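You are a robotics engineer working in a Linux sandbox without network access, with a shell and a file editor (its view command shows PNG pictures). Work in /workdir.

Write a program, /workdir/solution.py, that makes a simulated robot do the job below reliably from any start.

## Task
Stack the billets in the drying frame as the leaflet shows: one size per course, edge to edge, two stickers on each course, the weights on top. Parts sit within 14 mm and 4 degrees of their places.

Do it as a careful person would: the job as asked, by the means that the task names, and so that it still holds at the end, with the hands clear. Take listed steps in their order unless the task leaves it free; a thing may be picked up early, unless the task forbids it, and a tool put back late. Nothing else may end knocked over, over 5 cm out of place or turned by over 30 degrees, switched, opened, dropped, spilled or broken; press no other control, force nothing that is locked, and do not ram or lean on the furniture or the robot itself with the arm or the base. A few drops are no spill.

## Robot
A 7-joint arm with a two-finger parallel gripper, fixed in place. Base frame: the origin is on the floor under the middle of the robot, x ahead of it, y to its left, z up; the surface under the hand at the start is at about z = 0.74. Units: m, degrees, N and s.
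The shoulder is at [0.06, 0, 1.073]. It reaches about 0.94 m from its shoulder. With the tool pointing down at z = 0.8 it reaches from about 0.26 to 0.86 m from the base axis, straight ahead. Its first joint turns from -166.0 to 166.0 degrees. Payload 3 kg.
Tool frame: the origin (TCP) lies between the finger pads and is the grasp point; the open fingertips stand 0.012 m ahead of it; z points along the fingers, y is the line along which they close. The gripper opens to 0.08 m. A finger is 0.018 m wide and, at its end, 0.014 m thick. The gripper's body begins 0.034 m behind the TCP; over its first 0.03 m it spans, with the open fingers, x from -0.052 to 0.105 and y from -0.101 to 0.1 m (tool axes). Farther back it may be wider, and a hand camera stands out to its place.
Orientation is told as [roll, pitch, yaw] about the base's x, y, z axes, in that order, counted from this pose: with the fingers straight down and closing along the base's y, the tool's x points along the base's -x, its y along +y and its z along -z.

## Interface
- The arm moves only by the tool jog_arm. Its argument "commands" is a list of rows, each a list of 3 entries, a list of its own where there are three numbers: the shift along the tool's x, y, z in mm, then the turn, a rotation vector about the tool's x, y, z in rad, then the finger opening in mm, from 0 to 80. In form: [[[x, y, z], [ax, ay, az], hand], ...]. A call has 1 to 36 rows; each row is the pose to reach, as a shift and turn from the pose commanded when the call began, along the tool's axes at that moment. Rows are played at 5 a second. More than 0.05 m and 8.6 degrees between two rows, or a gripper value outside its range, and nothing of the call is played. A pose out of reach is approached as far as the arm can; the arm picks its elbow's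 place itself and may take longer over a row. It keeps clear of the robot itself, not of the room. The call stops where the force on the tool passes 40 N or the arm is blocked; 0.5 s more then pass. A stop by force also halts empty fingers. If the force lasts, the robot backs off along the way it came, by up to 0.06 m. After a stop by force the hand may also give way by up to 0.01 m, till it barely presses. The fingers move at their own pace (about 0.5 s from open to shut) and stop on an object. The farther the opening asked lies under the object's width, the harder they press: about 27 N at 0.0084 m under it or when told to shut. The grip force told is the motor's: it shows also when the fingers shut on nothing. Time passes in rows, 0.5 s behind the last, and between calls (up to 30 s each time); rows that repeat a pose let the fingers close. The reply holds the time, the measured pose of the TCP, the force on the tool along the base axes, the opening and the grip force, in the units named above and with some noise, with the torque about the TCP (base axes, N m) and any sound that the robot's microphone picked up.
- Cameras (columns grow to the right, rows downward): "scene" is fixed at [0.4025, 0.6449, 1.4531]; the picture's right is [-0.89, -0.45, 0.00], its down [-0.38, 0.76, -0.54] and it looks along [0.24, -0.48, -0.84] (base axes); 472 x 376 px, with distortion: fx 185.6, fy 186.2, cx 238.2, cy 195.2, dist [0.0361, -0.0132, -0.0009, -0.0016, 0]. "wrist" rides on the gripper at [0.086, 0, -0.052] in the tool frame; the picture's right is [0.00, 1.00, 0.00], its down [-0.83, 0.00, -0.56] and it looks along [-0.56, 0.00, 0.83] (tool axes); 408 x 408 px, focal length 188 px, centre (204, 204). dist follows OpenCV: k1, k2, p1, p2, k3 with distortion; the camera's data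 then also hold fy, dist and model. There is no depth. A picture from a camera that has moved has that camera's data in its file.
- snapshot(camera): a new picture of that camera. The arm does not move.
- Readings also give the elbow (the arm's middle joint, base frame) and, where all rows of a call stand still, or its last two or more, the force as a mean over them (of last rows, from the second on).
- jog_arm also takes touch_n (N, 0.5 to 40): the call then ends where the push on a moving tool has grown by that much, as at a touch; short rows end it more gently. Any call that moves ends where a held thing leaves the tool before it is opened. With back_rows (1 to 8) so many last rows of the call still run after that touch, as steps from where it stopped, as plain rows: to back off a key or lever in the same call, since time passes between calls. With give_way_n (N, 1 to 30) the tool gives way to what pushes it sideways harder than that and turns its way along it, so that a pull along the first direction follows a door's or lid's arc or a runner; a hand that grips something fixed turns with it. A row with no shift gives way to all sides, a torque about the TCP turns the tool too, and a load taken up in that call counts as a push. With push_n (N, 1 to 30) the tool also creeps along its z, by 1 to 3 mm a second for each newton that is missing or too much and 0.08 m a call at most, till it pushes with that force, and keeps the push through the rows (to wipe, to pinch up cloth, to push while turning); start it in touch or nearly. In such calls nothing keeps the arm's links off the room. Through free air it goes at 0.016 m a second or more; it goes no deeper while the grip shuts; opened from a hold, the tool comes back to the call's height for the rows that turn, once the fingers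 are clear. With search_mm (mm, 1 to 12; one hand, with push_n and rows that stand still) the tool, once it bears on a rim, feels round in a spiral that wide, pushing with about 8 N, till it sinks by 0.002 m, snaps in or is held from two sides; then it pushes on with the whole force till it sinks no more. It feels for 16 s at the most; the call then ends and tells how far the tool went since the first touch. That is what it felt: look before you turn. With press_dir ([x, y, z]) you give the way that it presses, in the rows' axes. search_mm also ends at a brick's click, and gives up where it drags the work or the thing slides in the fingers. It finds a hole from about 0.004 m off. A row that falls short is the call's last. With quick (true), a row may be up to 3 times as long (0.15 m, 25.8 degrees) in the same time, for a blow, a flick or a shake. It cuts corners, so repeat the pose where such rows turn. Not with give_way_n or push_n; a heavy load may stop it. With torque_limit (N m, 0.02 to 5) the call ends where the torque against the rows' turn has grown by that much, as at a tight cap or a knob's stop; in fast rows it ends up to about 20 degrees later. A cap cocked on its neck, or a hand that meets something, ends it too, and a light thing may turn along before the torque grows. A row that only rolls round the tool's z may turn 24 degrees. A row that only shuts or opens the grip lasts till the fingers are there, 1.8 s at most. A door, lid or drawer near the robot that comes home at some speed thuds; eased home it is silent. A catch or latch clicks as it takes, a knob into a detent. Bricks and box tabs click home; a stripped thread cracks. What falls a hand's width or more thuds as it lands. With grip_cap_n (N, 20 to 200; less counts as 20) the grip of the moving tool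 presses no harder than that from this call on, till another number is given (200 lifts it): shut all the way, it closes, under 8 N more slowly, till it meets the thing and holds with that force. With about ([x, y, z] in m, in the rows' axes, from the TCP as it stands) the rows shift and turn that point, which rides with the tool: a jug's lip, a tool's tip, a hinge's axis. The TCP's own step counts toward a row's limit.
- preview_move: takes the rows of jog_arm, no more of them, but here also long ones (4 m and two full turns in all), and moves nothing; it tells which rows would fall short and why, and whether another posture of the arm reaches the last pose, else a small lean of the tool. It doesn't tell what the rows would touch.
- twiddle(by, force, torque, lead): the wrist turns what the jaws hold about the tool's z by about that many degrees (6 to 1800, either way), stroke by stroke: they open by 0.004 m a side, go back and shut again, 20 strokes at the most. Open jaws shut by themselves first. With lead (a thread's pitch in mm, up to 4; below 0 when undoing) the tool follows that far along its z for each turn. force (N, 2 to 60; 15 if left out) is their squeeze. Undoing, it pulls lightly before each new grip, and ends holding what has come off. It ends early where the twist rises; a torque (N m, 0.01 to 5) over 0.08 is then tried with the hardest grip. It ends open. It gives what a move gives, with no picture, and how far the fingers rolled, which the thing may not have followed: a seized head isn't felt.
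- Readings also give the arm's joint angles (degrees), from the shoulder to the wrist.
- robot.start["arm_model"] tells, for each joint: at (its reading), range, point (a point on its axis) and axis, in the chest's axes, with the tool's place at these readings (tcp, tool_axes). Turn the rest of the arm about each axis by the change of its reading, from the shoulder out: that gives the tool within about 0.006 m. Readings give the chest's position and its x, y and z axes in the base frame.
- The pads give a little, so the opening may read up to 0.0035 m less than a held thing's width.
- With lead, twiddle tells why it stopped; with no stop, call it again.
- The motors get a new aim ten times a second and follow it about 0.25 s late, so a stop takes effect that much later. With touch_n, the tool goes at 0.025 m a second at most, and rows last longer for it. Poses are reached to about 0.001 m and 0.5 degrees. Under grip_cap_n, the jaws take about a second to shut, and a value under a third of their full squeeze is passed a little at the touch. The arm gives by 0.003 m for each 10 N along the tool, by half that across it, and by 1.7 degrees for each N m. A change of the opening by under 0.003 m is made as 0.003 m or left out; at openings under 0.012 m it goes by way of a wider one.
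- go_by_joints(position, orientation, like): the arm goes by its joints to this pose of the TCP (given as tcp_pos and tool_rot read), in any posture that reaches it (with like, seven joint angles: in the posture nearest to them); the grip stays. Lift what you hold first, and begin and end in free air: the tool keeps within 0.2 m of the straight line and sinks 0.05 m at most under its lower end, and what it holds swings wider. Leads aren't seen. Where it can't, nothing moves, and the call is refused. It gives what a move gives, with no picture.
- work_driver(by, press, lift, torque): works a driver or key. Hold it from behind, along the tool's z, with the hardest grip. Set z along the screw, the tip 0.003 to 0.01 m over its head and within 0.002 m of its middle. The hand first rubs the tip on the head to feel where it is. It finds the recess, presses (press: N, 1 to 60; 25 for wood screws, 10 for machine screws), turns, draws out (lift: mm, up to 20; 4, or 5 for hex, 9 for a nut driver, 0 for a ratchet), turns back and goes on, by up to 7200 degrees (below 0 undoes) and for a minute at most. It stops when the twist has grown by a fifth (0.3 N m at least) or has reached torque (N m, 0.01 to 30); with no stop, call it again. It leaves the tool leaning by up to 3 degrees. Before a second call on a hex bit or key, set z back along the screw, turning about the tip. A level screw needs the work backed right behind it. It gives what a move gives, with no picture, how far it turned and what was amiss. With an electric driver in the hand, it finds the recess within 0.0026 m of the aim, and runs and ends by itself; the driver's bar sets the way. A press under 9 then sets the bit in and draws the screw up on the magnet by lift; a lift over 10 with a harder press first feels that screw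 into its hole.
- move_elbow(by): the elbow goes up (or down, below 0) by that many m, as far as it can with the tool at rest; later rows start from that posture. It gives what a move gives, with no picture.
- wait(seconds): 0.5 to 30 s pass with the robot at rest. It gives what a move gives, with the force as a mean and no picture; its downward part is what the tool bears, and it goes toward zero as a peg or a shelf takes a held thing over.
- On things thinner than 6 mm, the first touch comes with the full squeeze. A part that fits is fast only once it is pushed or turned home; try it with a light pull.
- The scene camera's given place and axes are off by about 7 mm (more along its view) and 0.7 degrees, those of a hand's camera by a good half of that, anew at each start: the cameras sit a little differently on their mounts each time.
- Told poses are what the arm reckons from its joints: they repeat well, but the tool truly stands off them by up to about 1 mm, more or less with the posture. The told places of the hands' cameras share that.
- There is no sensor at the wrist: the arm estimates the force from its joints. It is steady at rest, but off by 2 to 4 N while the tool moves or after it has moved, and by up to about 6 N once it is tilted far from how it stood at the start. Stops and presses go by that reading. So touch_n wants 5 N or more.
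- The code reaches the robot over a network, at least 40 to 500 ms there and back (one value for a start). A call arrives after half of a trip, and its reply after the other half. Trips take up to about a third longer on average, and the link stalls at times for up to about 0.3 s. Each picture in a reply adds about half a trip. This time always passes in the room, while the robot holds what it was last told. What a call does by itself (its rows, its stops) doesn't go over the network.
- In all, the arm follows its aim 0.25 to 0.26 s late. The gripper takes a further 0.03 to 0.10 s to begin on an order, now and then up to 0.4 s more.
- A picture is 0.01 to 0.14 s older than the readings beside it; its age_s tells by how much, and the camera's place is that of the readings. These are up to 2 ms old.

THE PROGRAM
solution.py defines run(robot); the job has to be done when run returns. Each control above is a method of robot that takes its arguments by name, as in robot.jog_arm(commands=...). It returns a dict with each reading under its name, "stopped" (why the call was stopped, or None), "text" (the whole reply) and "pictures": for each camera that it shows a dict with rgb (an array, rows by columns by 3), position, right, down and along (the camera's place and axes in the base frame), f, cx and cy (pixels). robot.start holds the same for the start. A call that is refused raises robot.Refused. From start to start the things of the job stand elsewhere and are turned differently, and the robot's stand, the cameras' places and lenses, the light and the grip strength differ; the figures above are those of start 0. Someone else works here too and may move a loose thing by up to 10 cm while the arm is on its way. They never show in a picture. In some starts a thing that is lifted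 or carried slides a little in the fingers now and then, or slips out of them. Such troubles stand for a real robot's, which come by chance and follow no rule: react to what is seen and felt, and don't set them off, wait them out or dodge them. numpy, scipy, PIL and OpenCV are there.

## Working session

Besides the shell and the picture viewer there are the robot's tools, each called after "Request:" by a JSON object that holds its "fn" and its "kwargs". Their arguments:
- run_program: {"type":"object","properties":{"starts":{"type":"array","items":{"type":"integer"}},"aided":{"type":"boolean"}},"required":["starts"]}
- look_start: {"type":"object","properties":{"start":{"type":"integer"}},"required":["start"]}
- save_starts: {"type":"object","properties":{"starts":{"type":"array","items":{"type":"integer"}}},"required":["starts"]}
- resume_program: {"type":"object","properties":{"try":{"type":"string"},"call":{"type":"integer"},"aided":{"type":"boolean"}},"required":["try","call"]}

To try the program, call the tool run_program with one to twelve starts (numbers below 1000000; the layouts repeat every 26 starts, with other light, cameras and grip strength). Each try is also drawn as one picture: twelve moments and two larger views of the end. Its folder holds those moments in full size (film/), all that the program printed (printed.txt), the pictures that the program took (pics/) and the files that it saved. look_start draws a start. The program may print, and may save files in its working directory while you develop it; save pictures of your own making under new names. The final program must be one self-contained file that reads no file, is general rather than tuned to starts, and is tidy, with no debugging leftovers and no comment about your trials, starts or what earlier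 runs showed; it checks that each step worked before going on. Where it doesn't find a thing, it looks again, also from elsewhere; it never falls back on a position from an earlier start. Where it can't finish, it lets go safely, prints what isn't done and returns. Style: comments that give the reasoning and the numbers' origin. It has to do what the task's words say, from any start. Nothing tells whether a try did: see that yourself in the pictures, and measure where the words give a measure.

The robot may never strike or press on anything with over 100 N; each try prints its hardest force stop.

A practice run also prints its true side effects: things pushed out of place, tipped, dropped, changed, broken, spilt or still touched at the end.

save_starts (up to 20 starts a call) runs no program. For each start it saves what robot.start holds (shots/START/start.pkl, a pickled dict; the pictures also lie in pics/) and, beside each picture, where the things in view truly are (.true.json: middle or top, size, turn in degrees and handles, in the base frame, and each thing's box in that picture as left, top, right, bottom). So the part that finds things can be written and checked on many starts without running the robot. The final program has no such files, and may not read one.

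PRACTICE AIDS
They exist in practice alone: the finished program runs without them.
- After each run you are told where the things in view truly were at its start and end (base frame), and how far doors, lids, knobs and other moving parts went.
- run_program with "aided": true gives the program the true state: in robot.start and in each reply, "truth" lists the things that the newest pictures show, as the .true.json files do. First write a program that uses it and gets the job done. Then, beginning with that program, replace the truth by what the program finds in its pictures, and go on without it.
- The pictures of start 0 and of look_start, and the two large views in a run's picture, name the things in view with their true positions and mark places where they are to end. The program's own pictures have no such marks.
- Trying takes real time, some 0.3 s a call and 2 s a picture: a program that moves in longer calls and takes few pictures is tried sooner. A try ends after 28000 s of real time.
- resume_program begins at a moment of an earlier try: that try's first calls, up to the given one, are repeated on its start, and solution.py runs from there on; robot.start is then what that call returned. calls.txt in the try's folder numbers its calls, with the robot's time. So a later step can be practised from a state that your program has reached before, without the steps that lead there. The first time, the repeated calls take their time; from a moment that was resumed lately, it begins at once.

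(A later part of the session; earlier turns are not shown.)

```bash
cd /workdir && cat src/d_find.py
```

```text
# --------------------------------------------------------------------------- finding things

LEAST_PATCH = 300  # cells; a quarter of a sticker


def opened(mask, width):
    """The mask without what is narrower than so many cells."""
    return cv2.morphologyEx(mask.astype(np.uint8), cv2.MORPH_OPEN, np.ones((width, width)))


def largest_patch(mask, join):
    """Map points of the largest patch in the mask; gaps up to `join` wide do not part it."""
    width = int(join / CELL) + 1
    mask = opened(mask, 3)
    count, labels = cv2.connectedComponents(cv2.dilate(mask, np.ones((width, width))))
    if count < 2:
        return np.zeros((0, 2))
    largest = np.bincount(labels[mask > 0]).argmax()
    return from_cells(np.argwhere((labels == largest) & (mask > 0))[:, ::-1])


def enclose(points):
    """The smallest flat rectangle round the points."""
    (x, y), size, angle = cv2.minAreaRect(points.astype(np.float32))
    return flat(x, y, np.radians(angle), size)


def find_bench(tint):
    """The bench top as a flat box whose x points away from the robot, or None."""
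    blue = largest_patch(tint < BLUE, join=0)
    if len(blue) * CELL ** 2 < 0.15:
        return None
    seen = enclose(blue)
    ahead = min(seen.yaw + np.arange(4) * np.pi / 2, key=lambda yaw: -seen.centre @ turn("z", yaw)[:, 0])
    axes = turn("z", ahead)
    local = blue @ axes[:2, :2]
    rim = 0.005  # the blue is worn off at least this far all round
    (front, right), left = local.min(0) - rim, local[:, 1].max() + rim
    x, y, _ = axes @ (front + BENCH[0] / 2, (left + right) / 2, 0)
    return flat(x, y, ahead, (BENCH[0], left - right))


def find_frame(views, bench):
    """The frame to about a centimetre and a quarter turn, or None."""
    on_bench = footprints([bench])
    yellow = blend(views, "yellow", heights=[0.015])
    # The frame, and nothing else, is yellow over 2 % of the bench. Its edge lies at half that level.
    plain, full = np.percentile(yellow[on_bench], (50, 99.3))
    cells = largest_patch(on_bench & (yellow > (plain + full) / 2), join=0.03)
    if len(cells) < 100:
        return None
    seen = enclose(cells)
    return flat(*seen.centre[:2], seen.yaw) if np.all(abs(seen.size[:2] - 0.24) < 0.04) else None


def calibrate(views, rough):
    """Fits the frame's pose and the camera's mount together. Returns both and the share of hits.

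    The frame is nearly square, so both quarter turns are tried: only one puts the high bearers
    where the pictures show them.
    """
    def build(numbers):
        for view in views:
            view.set_mount(numbers[3:])
        return frame_pieces(flat(*numbers[:3]))

    fits = []
    for yaw in (rough.yaw, rough.yaw + np.pi / 2):
        numbers = np.r_[rough.centre[:2], yaw, np.zeros(6)]
        for reaches in ((12, 8), (5, 3, 2.5)):
            posts = [post.grown(0.003) for post in frame_posts(flat(*numbers[:3]))]
            numbers, misses, _ = fit_edges(views, build, numbers, posts, reaches)
        fits.append((flat(*numbers[:3]), numbers[3:], hit_share(misses, 1)))
    return max(fits, key=lambda fit: fit[2])


def refit_frame(views, frame, others):
    """The frame moved to where the pictures show it, and the misses of its outline."""
    posts = [post.grown(0.003) for post in frame_posts(frame)]
    numbers, misses, _ = fit_edges(views, lambda n: frame_pieces(flat(*n)), (*frame.centre[:2], frame.yaw),
                                   others + posts, (8, 4, 2.5))
    return flat(*numbers), misses


def leaflet_box(x, y, yaw):
    """The board whose lower edge has its middle at x, y."""
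    axes = turn("z", yaw) @ turn("y", LEAFLET_LEAN - np.pi / 2)
    return Box((x, y, TABLE) + axes[:, 0] * LEAFLET[0] / 2, axes, (*LEAFLET, 0.004))


def find_leaflet(views, bench, tint):
    """The leaflet's board, or None. Its foot is the nearest broad band on the bench with no blue."""
    cells = np.argwhere(footprints([bench.inside(0.18, 0, 0, size=(0.36, 1.0, 0))]))[:, ::-1]
    depth = (from_cells(cells) - bench.centre[:2]) @ bench.axes[:2, 0]
    gain = np.full(MAP_SHAPE, -1, np.float32)
    gain[cells[:, 1], cells[:, 0]] = np.where(tint[cells[:, 1], cells[:, 0]] > BLUE, 1 - 2 * depth, -1)
    _, band = max((best_cover(gain, cells, bench.yaw + swing, (0.08, LEAFLET[1], 0))
                   for swing in np.radians(np.arange(-20, 21))), key=lambda cover: cover[0])
    foot = band.point(-0.04, 0, 0)
    near = [view for view in views if np.linalg.norm((view.eye - foot)[:2]) < 0.5]
    numbers, *_ = fit_edges(near, lambda n: [leaflet_box(*n)], (*foot[:2], band.yaw), [], (6, 3))
    # A part beside the foot can draw the band sideways, so the side edges are sought along it.
    board = leaflet_box(*numbers)
    aside = max((step * board.axes[:, 1] for step in np.arange(-0.1, 0.1, 0.005)),
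                key=lambda by: sum(find_edges(view, board.shifted(by), [], 3)[3].sum() for view in near))
    numbers, misses, _ = fit_edges(near, lambda n: [leaflet_box(*n)], numbers + (*aside[:2], 0), [], (5, 3))
    return leaflet_box(*numbers) if hit_share(misses, 1.5) > 0.5 else None


def patches(mask):
    contours = cv2.findContours(mask, cv2.RETR_EXTERNAL, cv2.CHAIN_APPROX_NONE)[0]
    return [contour for contour in contours if cv2.contourArea(contour) > LEAST_PATCH]


def directions(contour):
    """The directions in which a part may lie in this patch: along its long sides or its whole."""
    corners = cv2.approxPolyDP(contour, 3, True)[:, 0]
    yaws = [np.arctan2(*side[::-1]) for side in corners - np.roll(corners, 1, 0) if np.hypot(*side) > 25]
    return yaws + [enclose(from_cells(contour[:, 0])).yaw + k * np.pi / 2 for k in (0, 1)]


def propose_parts(tint, light, ground, wanted):
    """Rough boxes of the wanted kinds that cover the patches on the open ground which are not blue."""
    ground = ground & np.isfinite(tint)
    over = np.nan_to_num(tint - np.median(tint[ground & (tint < BLUE)]))
    # Shaded gaps between parts read up to 15 over the plain blue, the black weights 20 or more. Steel
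    # is also dark (0.6 at most, with its sheen) over a patch larger than any knot in the wood.
    steel = np.zeros(MAP_SHAPE, np.uint8)
    if "weight" in wanted:
        cv2.drawContours(steel, patches(opened(ground & (over > 17) & (light < 0.78), 5)), -1, 1, -1)
    steel = cv2.dilate(steel, np.ones((3, 3)))  # blurred with blue, black reads as blue, so steel looks too narrow
    # The edge of wood lies halfway between it and the blue beside it.
    level = np.maximum(cv2.blur(cv2.dilate(over, np.ones((9, 9))), (3, 3)), 22)
    wood = opened(ground & (over > 0.55 * level) & (steel == 0), 4)
    boxes = []
    for contour, dark in [(patch, True) for patch in patches(steel)] + [(patch, False) for patch in patches(wood)]:
        # A box gains by this patch and loses by blue; hidden ground and other patches hardly count.
        gain = np.where(ground, np.clip(3 * (over / level - 0.5), -1, -0.1), -0.1).astype(np.float32)
        cv2.drawContours(gain, [contour], 0, 1, -1)
        kinds = [kind for kind in wanted if (kind == "weight") == dark]
        while kinds:
            gain[footprints([box.grown(0.004) for box in boxes]) & (gain > 0)] = -0.1
            score, box = max((best_cover(gain, contour[:, 0], yaw, SIZES[kind], kind)
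                              for yaw in directions(contour) for kind in kinds), key=lambda cover: cover[0])
            if score < LEAST_PATCH:
                break
            boxes.append(box)
    return boxes


def propose_on_side(tint, ground):
    """Rough boxes for a weight on its side. It leaves only a ridge in the tint, 10 mm wide and 15 high."""
    ridge = cv2.morphologyEx(np.nan_to_num(tint), cv2.MORPH_TOPHAT, np.ones((13, 13))) * ground
    length, width, height = SIZES["weight"]
    return [max((best_cover(ridge, contour[:, 0], yaw, (length, height, width), "weight")
                 for yaw in directions(contour)), key=lambda cover: cover[0])[1]
            for contour in patches(opened(ridge > 9, 3))]


def best_cover(gain, cells, yaw, size, kind=None):
    """The box of this size and direction, near these cells, that holds the most gain."""
    axes = turn("z", yaw)[:2, :2]
    span = [int(round(length / CELL)) for length in size[:2]]
    corner = (cells @ axes).min(0) - span
    shape = (cells @ axes).max(0) + span - corner
    turned = cv2.warpAffine(gain, np.c_[axes, axes @ corner], tuple(int(n) for n in shape),
                            flags=cv2.INTER_LINEAR | cv2.WARP_INVERSE_MAP)
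    _, score, _, place = cv2.minMaxLoc(cv2.boxFilter(turned, -1, span, normalize=False))
    return score, Box.lying(*from_cells(axes @ (corner + place)), yaw, size, kind)


def nearest_views(views, box, count=6):
    return sorted(views, key=lambda view: np.linalg.norm(view.project(box.centre) - (204, 150))
                  + 300 * np.linalg.norm(view.eye - box.centre))[:count]


def refit(views, part, others, reaches=(5, 2.5)):
    """The part moved in its plane to where the pictures show it, and the share of hits.

    A part that lies off along its length still shows its sides, so the ends in view have to show
    too. A weight's hole, 20 mm from its end, can pass for that end, hence the further tries.
    """
    def build(numbers):
        return [Box((*numbers[:2], part.centre[2]), turn("z", numbers[2]) @ part.axes, part.size, part.kind)]

    others, feature = (reaching(part.top, others), "dark") if part.propped else (others, "warmth")
    fits = []
    for along in (0, 0.018, -0.018):
        numbers, misses, ends = fit_edges(views, build, (*part.point(along, 0, 0)[:2], 0), others, reaches, feature)
        end_hits = hit_share(misses[ends]) if ends.sum() > 2 else 0.5
        fits.append((build(numbers)[0], hit_share(misses) if end_hits > 0.4 else 0))
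        if end_hits > 0.8 and fits[-1][1] > fits[0][1] - 0.05:
            return fits[-1]
    return fits[0]


def classify(views, rough, others):
    """The part that a rough box stands for, by its measured size. It may lie on its side."""
    numbers, *_ = fit_edges(views, lambda n: [Box.lying(*n[:3], n[3:])],
                            (*rough.centre[:2], rough.yaw, *rough.size), others, (6, 4, 2.5))
    # Widths are measured to 1 mm, heights to 2 mm and lengths, with an end hidden, to 10 mm. A part
    # seldom lies on its side, so that reading has to be better by 2.5 of these steps.
    poses = [(kind, size) for kind, (length, width, height) in SIZES.items()
             if (kind == "weight") == (rough.kind == "weight")
             for size in ((length, width, height), (length, height, width))]
    kind, size = min(poses, key=lambda pose: np.linalg.norm((numbers[3:] - pose[1]) / (0.01, 0.001, 0.002))
                     + 2.5 * (pose[1][2] > pose[1][1]))
    return Box.lying(*numbers[:3], size, kind)


def find_parts(views, ground, fixed, rims, wanted):
    """The parts that lie flat on the open ground; `wanted` counts how many of each kind there are."""
    tint = carve(views, "tint", fixed)
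    # A shaded side is as dark as steel, so lightness is read at the lowest and at the highest tops.
    light = np.maximum(*(blend(views, "light", fixed, [height]) for height in (0.015, 0.028)))
    parts = []
    # A later round looks at what is left over, for the kinds that are still missing.
    for rounds_left in (3, 2, 1, 0):
        missing = wanted - Counter(part.kind for part in parts)
        if not missing:
            break
        rest = ground & ~footprints([part.grown(0.005) for part in parts])
        rough = propose_parts(tint, light, rest, missing) if rounds_left else propose_on_side(tint, rest)
        fits = []
        for box in rough:
            near, others = nearest_views(views, box), fixed + parts + [other for other in rough if other is not box]
            fits.append(refit(near, classify(near, box, others), others + rims, (3, 2.5)))
        # Where a weight's outline cuts into something else, it does not lie flat.
        for part, hits in sorted(fits, key=lambda fit: (fit[0].kind == "weight", -fit[1])):
            lies_flat = part.kind != "weight" or gap([part], parts + fixed) > -0.006
            if hits > 0.7 and missing[part.kind] > 0 and lies_flat:
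                parts.append(part)
                missing[part.kind] -= 1
    return parts


def find_propped(views, bench, solids, beyond):
    """A weight that has fallen on the solids, at any height up to the post tops; or None.

    The other weight and what lies beyond the bench are as dark, so they are left out.
    """
    size, rough = SIZES["weight"], []
    known = [solid.grown(0.002) for solid in solids if solid.kind == "weight"]
    for height in np.arange(0.02, POST[2] + 0.015, 0.012):
        steel = blend(views, "steel", reaching(TABLE + height, solids) + known + beyond, [height])
        for contour in patches(opened((steel > 0.5) & footprints([bench]), 4)):
            score, box = max((best_cover(steel - 0.3, contour[:, 0], yaw, size) for yaw in directions(contour)),
                             key=lambda cover: cover[0])
            rough.append((score, box.shifted((height - size[2]) * UP)))

    def build(numbers):
        return [Box(numbers[:3], turn("z", numbers[3]) @ turn("y", numbers[4]), size, "weight")]

    fits = []
    for (_, box), slope in itertools.product(sorted(rough, key=lambda cover: -cover[0])[:4], (0, 0.2, -0.2)):
        near = nearest_views(views, box)
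        numbers, *_ = fit_edges(near, build, (*box.centre, box.yaw, slope), reaching(box.top + 0.01, solids),
                                (12, 8, 5, 3), "dark")
        fits.append(refit(near, *build(numbers), solids, (3, 2.5)))
        note(" fit", 0, fits[-1][0].centre * 1e3, np.degrees(numbers[3:]), fits[-1][1])  # DEV
    weight, hits = max(fits, key=lambda fit: fit[1], default=(None, 0))
    return weight if hits > 0.6 else None


def first_step(view, pixels):
    """The index of the first marked change of colour along a line of pixels, or None.

    What lies behind a held part may give stronger edges than the part, but only farther on.
    """
    colours = np.array([sample(image, pixels, np.nan) for image in view.colours])
    change = np.nan_to_num(np.linalg.norm(colours[..., 4:] - colours[..., :-4], axis=0)).mean(0)
    # A true step stands 25 times over the grain or more.
    marked = np.flatnonzero(change > max(8 * np.percentile(change, 25), 0.25 * change.max()))
    return marked[0] + change[marked[0]:][:6].argmax() + 2 if len(marked) else None


def measure_held(view, weight):
    """How far a held weight has tilted in the fingers, and how far it lies off along its length.

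    The fingers fix its sides. How far apart these look gives its depth and tilt, and the hole
    under the camera then gives its place along its length, to 3 mm.
    """
    def build(sink, tilt, aside, swing):
        axes = weight.axes @ turn("y", tilt) @ turn("z", swing)
        return Box(weight.point(0, aside, -sink), axes, weight.size, weight.kind)

    def top_lines(box, xs, ys):
        """Pixels of a grid on the box's top, with x counted towards the camera."""
        x, y = np.broadcast_arrays(xs * np.sign(weight.local(view.eye)[0]), ys)
        return view.project(box.at(np.stack([x, y, np.full(x.shape, box.size[2] / 2)], -1) / (box.size / 2)))

    outward, beside = np.arange(0.002, 0.02, 0.00025), np.array([[-0.001], [0], [0.001]])
    rim = [(x, side, first_step(view, top_lines(weight, x + beside, side * outward)))
           for x in np.linspace(0.036, 0.092, 25) for side in (-1, 1)]
    xs, sides, ys = np.array([(x, side, side * outward[k]) for x, side, k in rim if k]).reshape(-1, 3).T
    if len(xs) < 10:
        return np.inf, np.inf
    edges = top_lines(weight, xs, ys)[:, 0]
    numbers = least_squares(lambda trial: top_lines(build(*trial), xs, sides * weight.size[1] / 2)[:, 0] - edges,
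                            np.zeros(4), loss="cauchy", x_scale=1e-3).x
    along = np.arange(0.082, 0.12, 0.0002)
    k = first_step(view, top_lines(build(*numbers), along, beside))
    hole = along[k] if k else np.inf
    note(" held", numbers[[0, 2]] * 1e3, np.degrees(numbers[[1, 3]]), hole * 1e3, len(xs))  # DEV
    return abs(numbers[1]), abs(hole - (POST_Y - HOLE / 2))


def measure_course(view, course, others):
    """The billets of the top course as they lie, by the course's outline, and the share of hits."""
    def build(numbers):
        return [Box((x, y, billet.centre[2]), turn("z", yaw), billet.size, billet.kind)
                for billet, (x, y, yaw) in zip(course, numbers.reshape(-1, 3))]

    start = np.ravel([(*billet.centre[:2], billet.yaw) for billet in course])
    # A wide search finds an end that stands far out, but may catch on other edges: it has to fit better.
    close, wide = (fit_edges([view], build, start, others, (reach, 5, 3)) for reach in (10, 28))
    numbers, misses, _ = wide if hit_share(wide[1]) > hit_share(close[1]) + 0.02 else close
    return build(numbers), hit_share(misses)
```

```bash
cd /workdir && cat src/e_arm.py src/f_bench.py
```

```text
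# ---------------------------------------------------------------------------------- the arm

SHOULDER = np.array([0.06, 0.0, 1.073])
COLUMN = Box(SHOULDER - 0.2 * UP, np.eye(3), (0.18, 0.22, 0.7))  # the robot's own first links
FINGERS_DOWN = np.diag([-1.0, 1.0, -1.0])
OPEN = 0.08
TIP = 0.0127  # the fingertips stand this far ahead of the TCP
FINGER = 0.0145  # a finger's thickness over its first 17 mm
CRUISE = 0.99  # at this TCP height a held billet passes 40 mm over the posts


class Trouble(Exception):
    """A step did not go as planned, so the bench has to be looked at anew."""


class FellShort(Trouble):
    """The arm's joints could not follow."""


class Slipped(Trouble):
    """The held part has left the fingers."""


class Pose(Box):
    """A pose of the TCP. The camera looks along the heading; a positive pitch lifts it."""

    def __init__(self, centre, heading, pitch=0.0, roll=0.0):
        axes = turn("z", heading) @ turn("y", pitch) @ turn("x", roll) @ FINGERS_DOWN
        super().__init__(centre, axes, (0, 0, 0))
        self.heading, self.pitch, self.roll = heading, pitch, roll

    def shifted(self, by):
        return Pose(self.centre + by, self.heading, self.pitch, self.roll)

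    def at_height(self, z):
        return self.shifted(UP * (z - self.centre[2]))

    def is_like(self, other):
        return np.linalg.norm(self.centre - other.centre) < 0.005 and abs(self.axes - other.axes).max() < 0.06

    def polar(self):
        """Radius and bearing about the first joint, height, twist of the wrist, pitch and roll."""
        x, y, _ = self.centre - SHOULDER
        bearing = np.arctan2(y, x)
        twist = wrap(self.heading - bearing - np.pi / 4) + np.pi / 4  # 45 degrees is the last joint's middle
        return np.array([np.hypot(x, y), bearing, self.centre[2], twist, self.pitch, self.roll])

    @classmethod
    def from_polar(cls, radius, bearing, z, twist, pitch, roll):
        centre = (SHOULDER[0] + radius * np.cos(bearing), radius * np.sin(bearing), z)
        return cls(centre, bearing + twist, pitch, roll)

    def along_with(self, old, new):
        box = super().along_with(old, new)
        axes = box.axes @ FINGERS_DOWN
        return Pose(box.centre, np.arctan2(axes[1, 0], axes[0, 0]), -np.arcsin(axes[2, 0]),
                    np.arctan2(axes[2, 1], axes[2, 2]))

    def wrist(self, towards=SHOULDER):
        """Where the fifth and sixth joints meet: 0.207 up the tool and 0.088 towards the arm."""
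        x, y, _ = self.local(towards)
        return self.point(*(0.088 / np.hypot(x, y) * np.array([x, y])), -0.207)

    def to_elbow(self):
        """The forearm's direction from the wrist, with the elbow up."""
        span = SHOULDER - self.wrist()
        # The upper arm is 0.327 long and the forearm 0.393; its axis passes 12 degrees over the elbow.
        stretch = np.linalg.norm(span)
        rise = np.arccos(min((stretch ** 2 + 0.393 ** 2 - 0.327 ** 2) / (2 * stretch * 0.393), 1)) + np.radians(12)
        return np.cos(rise) * unit(span) + np.sin(rise) * unit(UP - unit(span) * unit(span)[2])

    def forearm(self):
        """Boxes round the wrist and the forearm. They bulge 0.13 to the left."""
        span, back = SHOULDER - self.wrist(), self.to_elbow()
        # The wrist turns to the forearm's upper end; where that lies on the tool's axis, to the shoulder.
        wrist = self.wrist(self.wrist() + 0.384 * back + 0.06 * unit(span * (1, 1, 0)))
        left = unit(cross(self.axes[:, 2], wrist - self.centre))
        level = unit(cross(left, UP))
        housing = Box(wrist + 0.037 * left, np.column_stack([level, left, cross(level, left)]), (0, 0, 0))
        link = Box(housing.centre + 0.22 * back, np.column_stack([back, left, cross(back, left)]), (0.32, 0.186, 0.1))
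        # The housing is round, 0.104 across.
        return [link] + [housing.inside(0, 0, 0, size=size) for size in ((0.04, 0.186, 0.104), (0.08, 0.186, 0.076))]

    def fold(self):
        """The wrist's distance from the first joint's axis. Under 0.215 the elbow has to swing out."""
        return np.linalg.norm((self.wrist() - SHOULDER)[:2])

    def reachable(self):
        """Stretched, the wrist is 0.719 from the shoulder, and the last joint turns 160 degrees each way."""
        twist = self.polar()[3]
        if np.linalg.norm(self.wrist() - SHOULDER) > 0.713 or abs(twist - np.pi / 4) > np.radians(153):
            return False
        if self.centre[2] > 0.794:  # the tightest fold is kept for the stack, where no other pose may be left
            return self.fold() > 0.18 - 0.03 * min(np.cos(twist), 0)
        # With the tool in line with the forearm, the wrist's bulge may swing to any side, and into a post.
        return self.fold() > 0.215 and self.to_elbow() @ (self.wrist() - self.point(0, 0, -0.207)) > 0

    def fingers(self, opening):
        # Thickness and span along the tool's z of the tip, the bend and the root.
        shape = [(FINGER, -0.005, TIP), (0.019, -0.012, -0.005), (0.027, -0.034, -0.012)]
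        return [self.inside(0, side * (opening + thick) / 2, (z0 + z1) / 2, size=(0.019, thick, z1 - z0))
                for side in (-1, 1) for thick, z0, z1 in shape]

    def body(self):
        """The gripper behind its fingers, the camera with its bracket, and the arm's last links."""
        # Span along x, half width along y and span along z.
        shape = [(-0.021, 0.021, 0.101, -0.105, -0.034), (-0.032, 0.032, 0.07, -0.105, -0.034),
                 (-0.052, 0, 0.018, -0.09, -0.043), (0, 0.105, 0.015, -0.1, -0.04),
                 (-0.046, 0.046, 0.046, -0.29, -0.105)]
        boxes = [self.inside((x0 + x1) / 2, 0, (z0 + z1) / 2, size=(x1 - x0, 2 * half, z1 - z0))
                 for x0, x1, half, z0, z1 in shape]
        return boxes + self.forearm()


class Arm:
    """Moves the tool through poses of the base frame, each time from where it is measured to be."""

    def __init__(self, robot):
        self.robot = robot
        self.opening = OPEN
        self.held = None  # a box in the tool's frame
        self.read(robot.start)

    def read(self, reply):
        roll, pitch, heading = np.radians(reply["tool_rot"])
        self.pose = Pose(reply["tcp_pos"], heading, pitch, roll)
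        self.finger_gap = reply["finger_gap"]
        self.reply = reply

    def take(self, part):
        """From now on the part rides with the tool."""
        self.held = Box(self.pose.local(part.centre), self.pose.axes.T @ part.axes, part.size, part.kind)

    def carried(self, pose):
        """The held part, if any, as it would lie with the tool at this pose."""
        held = self.held
        return [Box(pose.point(*held.centre), pose.axes @ held.axes, held.size, held.kind)] if held else []

    def jog(self, poses, **options):
        """One call. Returns why it was stopped, if it was."""
        rows = [[(1000 * self.pose.local(pose.centre)).tolist(),
                 Rotation.from_matrix(self.pose.axes.T @ pose.axes).as_rotvec().tolist(),
                 1000 * self.opening] for pose in poses]
        self.read(self.robot.jog_arm(commands=rows, **options))
        if self.held and self.finger_gap < 0.01:
            self.held = None
            raise Slipped("the part slipped out of the fingers")
        return self.reply["stopped"]

    def follow(self, path):
        """Runs through closely spaced poses in free air and checks that the arm got there."""
        path = path + path[-1:]  # a row at rest lets the arm settle
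        while path:
            # A row's turn is a rotation vector from the call's first pose: keep it under a half turn.
            turns = [Rotation.from_matrix(self.pose.axes.T @ pose.axes).magnitude() for pose in path[:36]]
            count = next((i for i, angle in enumerate(turns) if angle > 2.9), len(turns))
            stopped = self.jog(path[:count])
            if stopped:
                raise Trouble(stopped)
            if np.linalg.norm(self.pose.centre - path[count - 1].centre) > 0.012:
                raise FellShort("the arm fell short")
            path = path[count:]

    def wound(self):
        """Past the upright upper arm, joints 1 and 3 can wind up against each other, towards their stops."""
        return abs(self.reply["joint angles"][2]) > 85

    def unwind(self):
        """At a radius of 0.53 the upper arm stands upright, so the two joints turn back with the tool at rest."""
        _, bearing, _, twist, _, _ = self.pose.polar()
        note(" unwind", self.reply["joint angles"])  # DEV
        self.jog(spaced([self.pose, Pose.from_polar(0.53, bearing, 1.05, twist, 0, 0)])[:36])
        self.raise_elbow()
        plain = [np.degrees(bearing), 0, 0, 125, 0, 55, -np.degrees(twist)]
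        with contextlib.suppress(self.robot.Refused):
            self.read(self.robot.go_by_joints(position=self.reply["tcp_pos"], orientation=self.reply["tool_rot"],
                                              like=plain))
        note(" ->", self.reply["joint angles"][:3])  # DEV

    def raise_elbow(self):
        """Turns of the tool drag the elbow sideways; the model of the forearm has it upright."""
        left = direction(self.pose.polar()[1] + np.pi / 2)
        if abs((self.reply["elbow"] - self.pose.wrist()) @ left) > 0.045:
            self.read(self.robot.move_elbow(by=0.3))

    def line(self, goal):
        self.follow(spaced([self.pose, goal], straight=True))

    def feel(self, goal, force=6, step=0.0025):
        """Creeps straight to the goal. Returns whether something stopped the tool on the way."""
        start = self.pose
        count = int(np.linalg.norm(goal.centre - start.centre) / step) + 1
        path = [goal.shifted((start.centre - goal.centre) * (1 - k / count)) for k in range(1, count + 1)] + [goal]
        for rows in (path[k:k + 36] for k in range(0, len(path), 36)):
            if self.jog(rows, touch_n=force):
                return True
            if np.linalg.norm(self.pose.centre - rows[-1].centre) > 0.006:
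                raise FellShort("the arm fell short")
        return False

    def bear_down(self, force, depth):
        """Presses on what the tool touches. Takes and returns how deep under it the arm aims.

        The arm gives by 0.3 mm a newton, but stretched out it takes seconds to build that up.
        So the aim goes 10 mm deep at most, which keeps the press under the 40 N of a force stop.
        """
        for _ in range(5):
            step = min(0.0003 * (force - self.reply["wrist_force"][2]), 0.01 - depth)
            if abs(step) < 0.0006:
                break
            self.jog([self.pose.shifted(-step * UP)] * 2)
            depth += step
        return depth

    def set_opening(self, opening):
        self.opening = float(np.clip(opening, 0, OPEN))
        self.jog([self.pose] * 2)


def spaced(corners, straight=False, step=0.04):
    """Poses from corner to corner, a row apart, with a gentle start and end.

    The way runs round the first joint, or straight. Rows may be 0.05 and 8.6 degrees apart.
    """
    if straight:
        first = corners[0]
        keys = np.array([[*pose.centre, first.heading + wrap(pose.heading - first.heading), pose.pitch, pose.roll]
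                         for pose in corners])
    else:
        keys = np.array([pose.polar() for pose in corners])
    fine = np.vstack([np.linspace(a, b, 40, endpoint=False) for a, b in zip(keys, keys[1:])] + [keys[-1:]])

    def pose_of(key):
        return Pose(key[:3], *key[3:]) if straight else Pose.from_polar(*key)

    poses = [pose_of(key) for key in fine]
    turns = Rotation.from_matrix([a.axes.T @ b.axes for a, b in zip(poses, poses[1:])]).magnitude()
    shifts = np.linalg.norm(np.diff([pose.centre for pose in poses], axis=0), axis=1)
    rows = np.r_[0, np.cumsum(np.maximum(shifts / step, turns / np.radians(7.5)))]
    pace = np.ones(int(rows[-1]) + 3)
    pace[[0, -1]], pace[[1, -2]] = 0.3, 0.7
    marks = np.cumsum(pace) / pace.sum() * rows[-1]
    return [pose_of(key) for key in np.column_stack([np.interp(marks, rows, column) for column in fine.T])]


# -------------------------------------------------------------------------- looking round


def required(thing, name):
    if thing is None:
        raise Trouble(f"{name} was not found")
    return thing


class Workplace:
    """What is known of the bench, and the moves that look at it."""

    def __init__(self, robot):
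        self.robot = robot
        self.arm = Arm(robot)
        self.mount = np.zeros(6)
        self.bench = self.leaflet = self.frame = None
        self.loose = []
        self.stack = []
        self.surveys = 0

    def room(self):
        """The leaflet, and the walls that stand 0.06 behind the bench and 0.08 from its ends."""
        if not self.bench:
            return []
        walls = [self.bench.inside(BENCH[0] / 2 + 0.06 + 0.05, 0, 0.4, size=(0.1, 2, 1))]
        walls += [self.bench.inside(0, side * (self.bench.size[1] / 2 + 0.075 + 0.05), 0.4, size=(2, 0.1, 1))
                  for side in (-1, 1)]
        return walls + ([self.leaflet] if self.leaflet else [])

    def fixtures(self):
        return self.room() + frame_posts(self.frame) + frame_pieces(self.frame)

    def screens(self):
        """The fixtures and the stack, which hide the bench in pictures. The posts blur 3 mm wider."""
        posts = [post.grown(0.003) for post in frame_posts(self.frame)]
        return posts + frame_pieces(self.frame) + self.stack + [self.leaflet]

    def rims(self):
        """The worn rim of the bench and the floor beyond it: no blue shows there."""
        depth, width = self.bench.size[:2] / 2 - 0.025
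        return [self.bench.inside(-depth - 0.1, 0, 0, size=(0.2, 2, 0)),
                *[self.bench.inside(0, side * (width + 0.1), 0, size=(1, 0.2, 0)) for side in (-1, 1)]]

    def all_but(self, parts):
        """All that can be mistaken for these parts' outline, or hide it."""
        return [box for box in self.loose + self.screens() + self.rims() if box not in parts]

    def holds(self, part):
        """Whether the part lies wholly on the bench."""
        return np.all(abs(self.bench.local(part.corners())[:, :2]) < self.bench.size[:2] / 2)

    def route(self, goal):
        """Up, over and down to the goal; the way bends towards the robot where the room is tight."""
        def clear(pose):
            held = self.arm.carried(pose)
            return (pose.reachable() and gap(pose.body() + held, self.room()) > 0.02
                    and gap(held, [COLUMN]) > 0.02)

        start = self.arm.pose
        height = max(CRUISE, min(start.centre[2], goal.centre[2]))
        over = [pose.at_height(max(height, pose.centre[2])) for pose in (start, goal)]
        if not all(map(clear, spaced(over)[2:-2])):
            over[1:1] = [Pose.from_polar(0.45, *pose.polar()[1:]) for pose in over]
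        return spaced([start, *over, goal])

    def travel(self, goal):
        arm = self.arm
        try:
            arm.follow(self.route(goal))
        except FellShort:
            if not arm.wound():
                raise
        if arm.wound():
            arm.unwind()
            arm.follow(self.route(goal))
        arm.raise_elbow()

    def look(self):
        return View(self.robot.snapshot(camera="wrist")["pictures"]["wrist"], self.arm.finger_gap, self.mount)

    def look_from(self, poses):
        """Pictures from those of the poses that the arm can safely take."""
        views = []
        for pose in poses:
            if pose.reachable() and gap(pose.body() + pose.fingers(OPEN), self.room()) > 0.03:
                self.travel(pose)
                views.append(self.look())
        return views

    def sweep(self, phase):
        """Pictures along an arc close round the robot, to both sides till the bench ends."""
        views = []
        for bearings in (np.arange(0, 111, 22), np.arange(-22, -111, -22)):  # beyond, the arm meets its stand
            for bearing in np.radians(bearings + 10 * phase * np.sign(bearings)):
                views += self.look_from([Pose.from_polar(0.42 + 0.05 * phase, bearing, 1.01, 0, 0.35, 0)])
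                if np.mean(views[-1].tint[:200] < BLUE) < 0.12:
                    break
        return views

    def look_round_frame(self, frame):
        bearing = Pose(frame.centre, 0).polar()[1]
        return self.look_from([Pose((*frame.centre[:2], 1.0), bearing + np.radians(twist))
                               for twist in (-90, 0, 90, 175)])

    def ring(self, radius, pitch, step, phase):
        """Poses on an arc about the robot, as far as it lies over the bench, starting at the nearer end."""
        poses = [Pose.from_polar(radius, bearing, 1.015, 0, pitch, 0)
                 for bearing in np.arange(-2.4, 2.4, step) + phase * step]
        limits = self.bench.size[:2] / 2 + 0.04
        poses = [pose for pose in poses if np.all(abs(self.bench.local(pose.centre)[:2]) < limits)]
        here = self.arm.pose.polar()[1]
        return poses if abs(poses[0].polar()[1] - here) < abs(poses[-1].polar()[1] - here) else poses[::-1]

    def ground(self):
        """The map's cells where a loose part can be told from the bench."""
        behind_leaflet = flat(*self.leaflet.point(0.03, 0, 0)[:2], self.leaflet.yaw, (0.18, 0.5))
        covered = [behind_leaflet, *self.stack, *[piece.grown(0.005) for piece in frame_pieces(self.frame)]]
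        return footprints([self.bench.grown((-0.02, -0.02, 0))]) & ~footprints(covered)

    def survey_frame(self, views):
        """Measures the frame from four sides; while it is bare, the camera's mount too. Returns those views."""
        if self.stack:
            close = self.look_round_frame(self.frame)
            frame, misses = refit_frame(close, self.frame, self.stack + self.loose + self.rims())
            note(" frame", self.frame.local(frame.centre)[:2] * 1e3, np.degrees(frame.yaw - self.frame.yaw), len(misses), hit_share(misses))  # DEV
            # Half hidden by the stack it is measured to 1 mm only, so a lesser shift is not believed.
            if hit_share(misses) > 0.7 and moved(self.frame, frame) > 0.002:
                self.stack = [part.along_with(self.frame, frame) for part in self.stack]
                self.frame = frame
            return close
        rough = required(find_frame(views, self.bench), "the frame")
        close = self.look_round_frame(rough)
        near = [view for view in views if np.linalg.norm((view.eye - rough.centre)[:2]) < 0.33]
        frame, mount, hits = calibrate(close + near, rough)
        note(" frame", hits)  # DEV
        if hits < 0.7:  # a good fit has 0.9
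            raise Trouble("the frame's outline is not plain")
        self.frame, self.mount = frame.facing(self.bench.yaw - np.pi / 2), mount
        return close

    def seek_propped(self, views):
        """A weight that has slipped from the fingers may lie on other things, or have slid down its posts."""
        weight = find_propped(views, self.bench, self.screens() + self.loose, self.rims() + self.room())
        place = places(self.frame)[len(self.stack)]
        if weight and place.kind == "weight" and np.linalg.norm(weight.centre - place.centre) < 0.005:
            self.stack.append(place)
        elif weight:
            self.loose.append(weight)

    def survey(self):
        """Maps the bench, each time from other places. It looks once more where parts are missing."""
        phase = 0.38 * self.surveys % 1
        self.surveys += 1
        if self.leaflet:
            views = self.look_from(self.ring(0.42, 0.35, 0.38, phase))
        else:
            views = self.sweep(phase)
            self.bench = required(find_bench(carve(views, "tint")), "the bench")
        views += self.survey_frame(views)
        wanted = Counter(part.kind for part in places(self.frame)[len(self.stack):])
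        before = self.loose  # DEV
        for radius, pitch, offset in ((0.63, 0.2, 0), (0.55, 0, 0.5)):
            views += self.look_from(self.ring(radius, pitch, 0.25, phase + offset))
            for view in views:
                view.set_mount(self.mount)
            if not self.leaflet:
                tint = carve(views, "tint")
                self.bench = required(find_bench(tint), "the bench")
                self.leaflet = required(find_leaflet(views, self.bench, tint), "the leaflet")
            self.loose = find_parts(views, self.ground(), self.screens(), self.rims(), wanted)
            missing = wanted - Counter(part.kind for part in self.loose)
            note("survey", dict(missing), [(p.kind, p.centre[:2] * 1e3, p.size[2] * 1e3) for p in self.loose if before and min([np.linalg.norm(p.centre - q.centre) for q in before] + [1]) > 0.006])  # DEV
            if not missing:
                break
        for _ in range(missing["weight"]):
            self.seek_propped(views)
        if before or missing: keep("resurvey", views, before, self.stack)  # DEV
```

```bash
cd /workdir && cat src/g_plan.py
```

```text
# --------------------------------------------------------------------------------- planning

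RISE = 0.25 * UP  # the hand comes straight down to a part and leaves straight up
STILL = np.zeros(3)
SLACK = 0.003  # least room between an open finger and the part
SHOWING = np.radians(22)  # leaning this far, the camera sees the hole of a held weight
PITCHES = [0, SHOWING, *np.radians([7, 14, 30, 38, -7, -14])]  # at -21 degrees the camera meets the part
PRESS_PITCHES = np.radians([12, -12, 0, 25, -17, -28, 38])  # and at -35 the bench


class Move(NamedTuple):
    """The hand, so far open, meets the part at `pose` and drags, carries or stacks it to `goal`."""
    action: str
    part: Box
    pose: Pose
    opening: float
    goal: Box = None

    @property
    def shift(self):
        """The hand's way along the bench."""
        return self.goal.centre - self.part.centre if self.action == "drag" else STILL

    def room(self, boxes):
        """For each box, the room beyond the safe margin as the hand comes down, shifts and goes up."""
        legs = [(self.pose, RISE)]
        if self.shift.any():
            legs += [(self.pose, self.shift), (self.pose.shifted(self.shift), RISE)]
        return np.min([np.minimum(gaps(pose.fingers(self.opening), boxes, way) - 0.0015,
                                  gaps(pose.body(), boxes, way) - 0.005) for pose, way in legs], axis=0)

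    def possible(self, fixed):
        ends = (self.pose, self.pose.at_height(CRUISE), self.pose.shifted(self.shift))
        return all(pose.reachable() for pose in ends) and self.room(fixed).min() > 0

    def for_part(self, part):
        """The same move for a part that lies elsewhere."""
        return self._replace(part=part, pose=self.pose.along_with(self.part, part))

    def put(self, goal, fixed):
        """This grip as it sets the part down at the goal, either way round; or None."""
        puts = [self.for_part(goal.facing(goal.yaw + half)) for half in (0, np.pi)]
        puts.sort(key=lambda put: abs(put.pose.polar()[3] - np.pi / 4))
        return next((put for put in puts if put.possible(fixed)), None)


def grip_depth(part):
    """The tips go down beside a part as far as they are thin, and stay 2 mm off its bed.

    The height of a propped part is known to 2 mm only.
    """
    return min(part.size[2] - (0.004 if part.propped else 0.002), 0.017)


def level_with(part, spot, heading, pitch):
    """The pose over a spot that has the tips at their depth beside the part."""
    tips = part.top - grip_depth(part)
    x, y, _ = spot + direction(heading) * 0.006 * np.sin(pitch)
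    return Pose((x, y, tips + TIP * np.cos(pitch) + 0.0095 * abs(np.sin(pitch))), heading, pitch)


def grips(part, fixed, pitches=PITCHES, offsets=(0, -0.5, 0.5, -1, 1)):
    """Ways to grip a part across its width and lift it, the plainest first."""
    if not part.propped and gap([part.grown(-0.003)], fixed, RISE) < 0:
        return
    level = part.facing(part.yaw)
    # Off its middle a part turns in the pads at about 0.15 N m; the full offsets load them by 0.08.
    offsets = np.multiply(offsets, {"weight": 0.012, "sticker": 0.07}.get(part.kind, 0.055))
    for offset, pitch in sorted(itertools.product(offsets, pitches), key=lambda o: 12 * abs(o[0]) + abs(o[1])):
        for heading in (part.yaw, part.yaw + np.pi):
            pose = level_with(part, part.centre + direction(heading) * offset, heading, pitch)
            move = Move("carry", level, pose, part.size[1] + 2 * SLACK).for_part(part)
            if move.possible(fixed):
                yield move


def pushes(part, shift, fixed):
    """Ways to shove a part with the back of a finger, which starts 6 mm from the middle of a side or end."""
    way = unit(shift)
    behind = abs(way @ part.axes) @ part.size / 2 + 0.006 + FINGER
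    # Shut fingers are stiffer. Beside a post, only an open or leaning hand keeps the camera clear.
    for (pitch, offset), opening, side in itertools.product([(0, 0), (14, 0.008), (0, -0.02)], (0, OPEN), (1, -1)):
        heading = np.arctan2(way[1], way[0]) + side * np.pi / 2
        spot = part.centre - way * (behind + opening / 2) + direction(heading) * offset
        move = Move("drag", part, level_with(part, spot, heading, np.radians(pitch)), opening,
                    part.shifted(shift + 0.006 * way))
        if move.possible(fixed):
            yield move


def drags(part, shift, fixed):
    """Ways to shift a part with the fingertips pressed on its top: the pads grip better than the bench.

    Two open tips along the part keep it from turning. Lengthwise, shut tips near an end do as well.
    """
    across = unit(shift) @ part.axes[:, 1]
    # Pressed behind its middle line a part slides; pressed at its leading edge it rolls over.
    lead = part.size[1] / 2 - 0.003 if part.on_side else -0.003
    touches = [(OPEN, offset, swing) for offset in (0, -0.03, 0.03) for swing in (90, -90)]
    if abs(across) < 0.1:
        end = np.sign(shift @ part.axes[:, 0]) * (part.size[0] / 2 - 0.025)
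        touches += itertools.product([0], (end, -end), range(0, 360, 45))
    for pitch, (opening, offset, swing) in itertools.product(PRESS_PITCHES, touches):
        hand = Pose((0, 0, 0), part.yaw + np.radians(swing), pitch)
        spot = part.point(offset, lead * across, part.size[2] / 2)  # for the tips' lowest edge
        move = Move("drag", part, hand.shifted(spot - hand.point(-0.009 * np.sign(pitch), 0, TIP)), opening,
                    part.shifted(shift))
        if move.possible(fixed):
            yield move


def first(count, items):
    return list(itertools.islice(items, count))


class Planner:
    """Chooses the next move. Parts are moved aside or early only where the job calls for it."""

    def __init__(self, place, tried=()):
        self.place = place
        self.tried = tried
        self.places = places(place.frame)
        self.now = self.fixed(len(place.stack))
        self.at_end = self.fixed(len(self.places))

    def fixed(self, count):
        """All that stays where it is, with so many parts stacked. A course shifts as it is laid."""
        return self.place.fixtures() + [box.grown((0.004, 0.012, 0)) if box.kind in BILLETS else box
                                        for box in self.places[:count]]

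    def next_move(self, landing, tried):
        """Rescues what the next part of the stack would hem in, else fetches that part.

        A move that has been tried may well fail again, so it is made only where no other serves.
        """
        loose = sorted(self.place.loose, key=lambda part: np.linalg.norm(part.centre - SHOULDER))
        after = self.fixed(len(self.place.stack) + 1)
        hemmed = [part for part in loose if not any(grips(part, self.at_end))]
        fallen = [part for part in loose if part.on_side or part.propped]
        urgent = fallen + [part for part in hemmed
                           if self.hardship(part, after) > min(self.hardship(part, self.now), 2)]
        wanted = sorted((part for part in loose if part.kind == landing.kind and part not in fallen),
                        key=lambda part: (part not in urgent, part not in hemmed))
        planners = (Planner(self.place, tried), self)
        for part, planner in itertools.product(urgent, planners):
            move = (planner.fetch([part], landing) if part in wanted[:1] else
                    part.on_side and planner.roll(part) or planner.put_aside(part))
            if move:
                return move
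        return next(filter(None, (planner.fetch(wanted, landing) for planner in planners)), None)

    def hardship(self, part, fixed):
        """0 if the part is easy to get, more for a longer drag first. Only wood drags easily."""
        for level, longest in enumerate((0 if part.kind == "weight" else 0.06, 0.11, 0.2)):
            if any(self.ways(part, fixed, longest)):
                return level
        return 3

    def shifts(self, part, fixed, longest):
        """Straight ways along which the part itself can slide, the shortest first.

        The first 12 mm go unchecked, for a part may have been knocked that far under the leaflet.
        """
        for length in np.arange(0.03, longest, 0.025):
            for angle in np.radians([90, -90, 0, 180, 45, -45, 135, -135]):
                way = direction(part.yaw + angle)
                end = part.shifted(length * way)
                if self.place.holds(end) and gap([end.grown(-0.003)], fixed, (0.012 - length) * way) > 0:
                    yield length * way

    def untried(self, moves):
        return (move for move in moves if not any(map(move.pose.is_like, self.tried)))

    def ways(self, part, fixed, longest=0.2):
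        """Lists of moves that end with a grip on the part, whatever other loose parts are in the way."""
        for grip in self.untried(grips(part, fixed)):
            yield [grip]
        for shift in self.shifts(part, fixed, longest):
            # A drag falls up to 12 mm short, and the grip has to work from there too.
            then = [grip for grip in grips(part.shifted(shift), fixed, PITCHES[:3], [0])
                    if grip.for_part(grip.part.shifted(-0.012 * unit(shift))).possible(fixed)]
            for drag in first(2 if then else 0, self.untried(drags(part, shift, fixed))):
                yield from ([drag, grip] for grip in then)

    def detours(self, part, deeper=True):
        """Ways that take two drags, or failing that, three."""
        starts = []
        for shift in self.shifts(part, self.now, 0.2):
            for drag in first(1, self.untried(drags(part, shift, self.now))):
                starts.append(drag)
                yield from ([drag, *way] for way in first(3, self.ways(drag.goal, self.now, 0.11)))
        for drag in starts[-2:] if deeper else ():
            yield from ([drag, *way] for way in self.detours(drag.goal, deeper=False))

    def roll(self, part):
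        """A drag that lays a part flat from its side, if there is room for it to fall and skid."""
        others = self.now + [other for other in self.place.loose if other is not part]
        shifts = [side * (part.size[2] + 0.005) * part.axes[:, 1] for side in (1, -1)]
        return next((drag for shift in shifts
                     if self.place.holds(part.shifted(2 * shift)) and gap([part.grown(-0.003)], others, 1.5 * shift) > 0
                     for drag in self.untried(drags(part, shift, others))), None)

    def blockers(self, way, parts=None):
        """The loose parts, or those given, that are in this way or lie on its part."""
        own = way[0].part
        others = [part for part in parts or self.place.loose if part is not own]
        room = way[-1].room(others)
        for drag in way[:-1]:
            room = np.min([room - 0.004, drag.room(others), gaps([drag.part.grown(-0.003)], others, drag.shift),
                           gaps([drag.goal], others) - 0.003], axis=0)
        return [part for part, left in zip(others, room)
                if left < 0 or part.propped and part.top > own.top and gap([own], [part], RISE) < 0]

    def stacks(self, grip, landing):
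        """Whether this grip also serves to set the part down on the stack."""
        # Each degree of lean brings 0.7 mm more of a held weight into view.
        shows = abs(grip.part.local(grip.pose.centre)[0]) < 0.004 + 0.04 * (grip.pose.pitch - SHOWING)
        return (shows or grip.part.kind != "weight") and grip.put(landing, self.place.fixtures())

    def fetch(self, parts, landing):
        """The first move towards stacking one of the parts: at once, after a drag, or with a new grip."""
        for longest, part in itertools.product((0, 0.11), parts):
            for way in self.ways(part, self.now, longest):
                if self.stacks(way[-1], landing) and not self.blockers(way):
                    return way[0] if len(way) > 1 else way[0]._replace(action="stack", goal=landing)
        return next(filter(None, map(self.put_aside, parts)), None)

    def put_aside(self, part, waiting=()):
        """The first move towards bringing the part to a good spot, clear of the ways that wait for it."""
        blocked, spots = {}, self.free_spots(part, waiting)
        others = [other for other in self.place.loose if other is not part]
        for way in self.ways(part, self.now) if any(self.ways(part, self.now)) else first(9, self.detours(part)):
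            blockers = self.blockers(way)
            if blockers:
                blocked.setdefault(tuple(blockers), way)
            elif len(way) > 1 and (spots or self.is_good(way[0].goal, others, waiting)):
                return way[0]
            elif len(way) == 1:
                for spot in spots:
                    if way[0].put(spot, self.now + others):
                        return way[0]._replace(goal=spot)
        for blockers in sorted(blocked, key=len)[:3 if len(waiting) < 2 else 0]:
            if not any(way[0].part in blockers for way in waiting):
                for blocker in blockers:
                    move = self.put_aside(blocker, [*waiting, blocked[blockers]])
                    if move:
                        return move
        return None

    def is_good(self, spot, others, waiting):
        """Whether a part could be stacked from this spot at any time, and would block no waiting way."""
        return (not any(self.blockers(way, [spot]) for way in waiting) and
                any(grips(spot, self.at_end + others, [0] if spot.kind in BILLETS else [SHOWING], [0])))

    def free_spots(self, part, waiting):
        """The best few good spots for the part."""
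        place = self.place
        others = [other for other in place.loose if other is not part]
        awaited = [move.part for way in waiting for move in way]
        taken = footprints([*others, *awaited, place.leaflet, *frame_pieces(place.frame), *self.places])
        free = cv2.distanceTransform((footprints([place.bench]) & ~taken).astype(np.uint8), cv2.DIST_L2, 5) * CELL
        radius, bearing, yaw = (grid.ravel() for grid in np.meshgrid(
            np.arange(0.3, 0.78, 0.02), np.arange(-1.8, 1.8, 0.012), place.bench.yaw + np.arange(12) * np.pi / 12))
        middles = SHOULDER[:2] + radius[:, None] * np.c_[np.cos(bearing), np.sin(bearing)]
        # The room round 11 points of the part's middle line.
        steps = np.linspace(-1, 1, 11) * (part.size[0] - part.size[1]) / 2
        lines = steps[:, None, None] * np.c_[np.cos(yaw), np.sin(yaw)]
        columns, rows = np.clip(to_cells(middles + lines).astype(int), 0, np.array(MAP_SHAPE[::-1]) - 1).T
        room = free[rows, columns] - part.size[1] / 2
        # A finger needs 21 mm beside the middle. Up to 35 mm all round is better, and so is a spot
        # within easy reach and away from the frame.
        from_frame = np.linalg.norm(middles - place.frame.centre[:2], axis=1)
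        order = np.argsort(abs(radius - 0.45) - 20 * np.minimum(room.min(1), 0.035) - 4 * np.minimum(from_frame, 0.3))
        order = order[(room[order, 5] > 0.021) & (room[order].min(1) > 0.008)]
        spots = (Box.lying(*middles[k], yaw[k], part.size, part.kind) for k in order[::len(order) // 200 + 1])
        return first(12, (spot for spot in spots if self.is_good(spot, others, waiting)))
```

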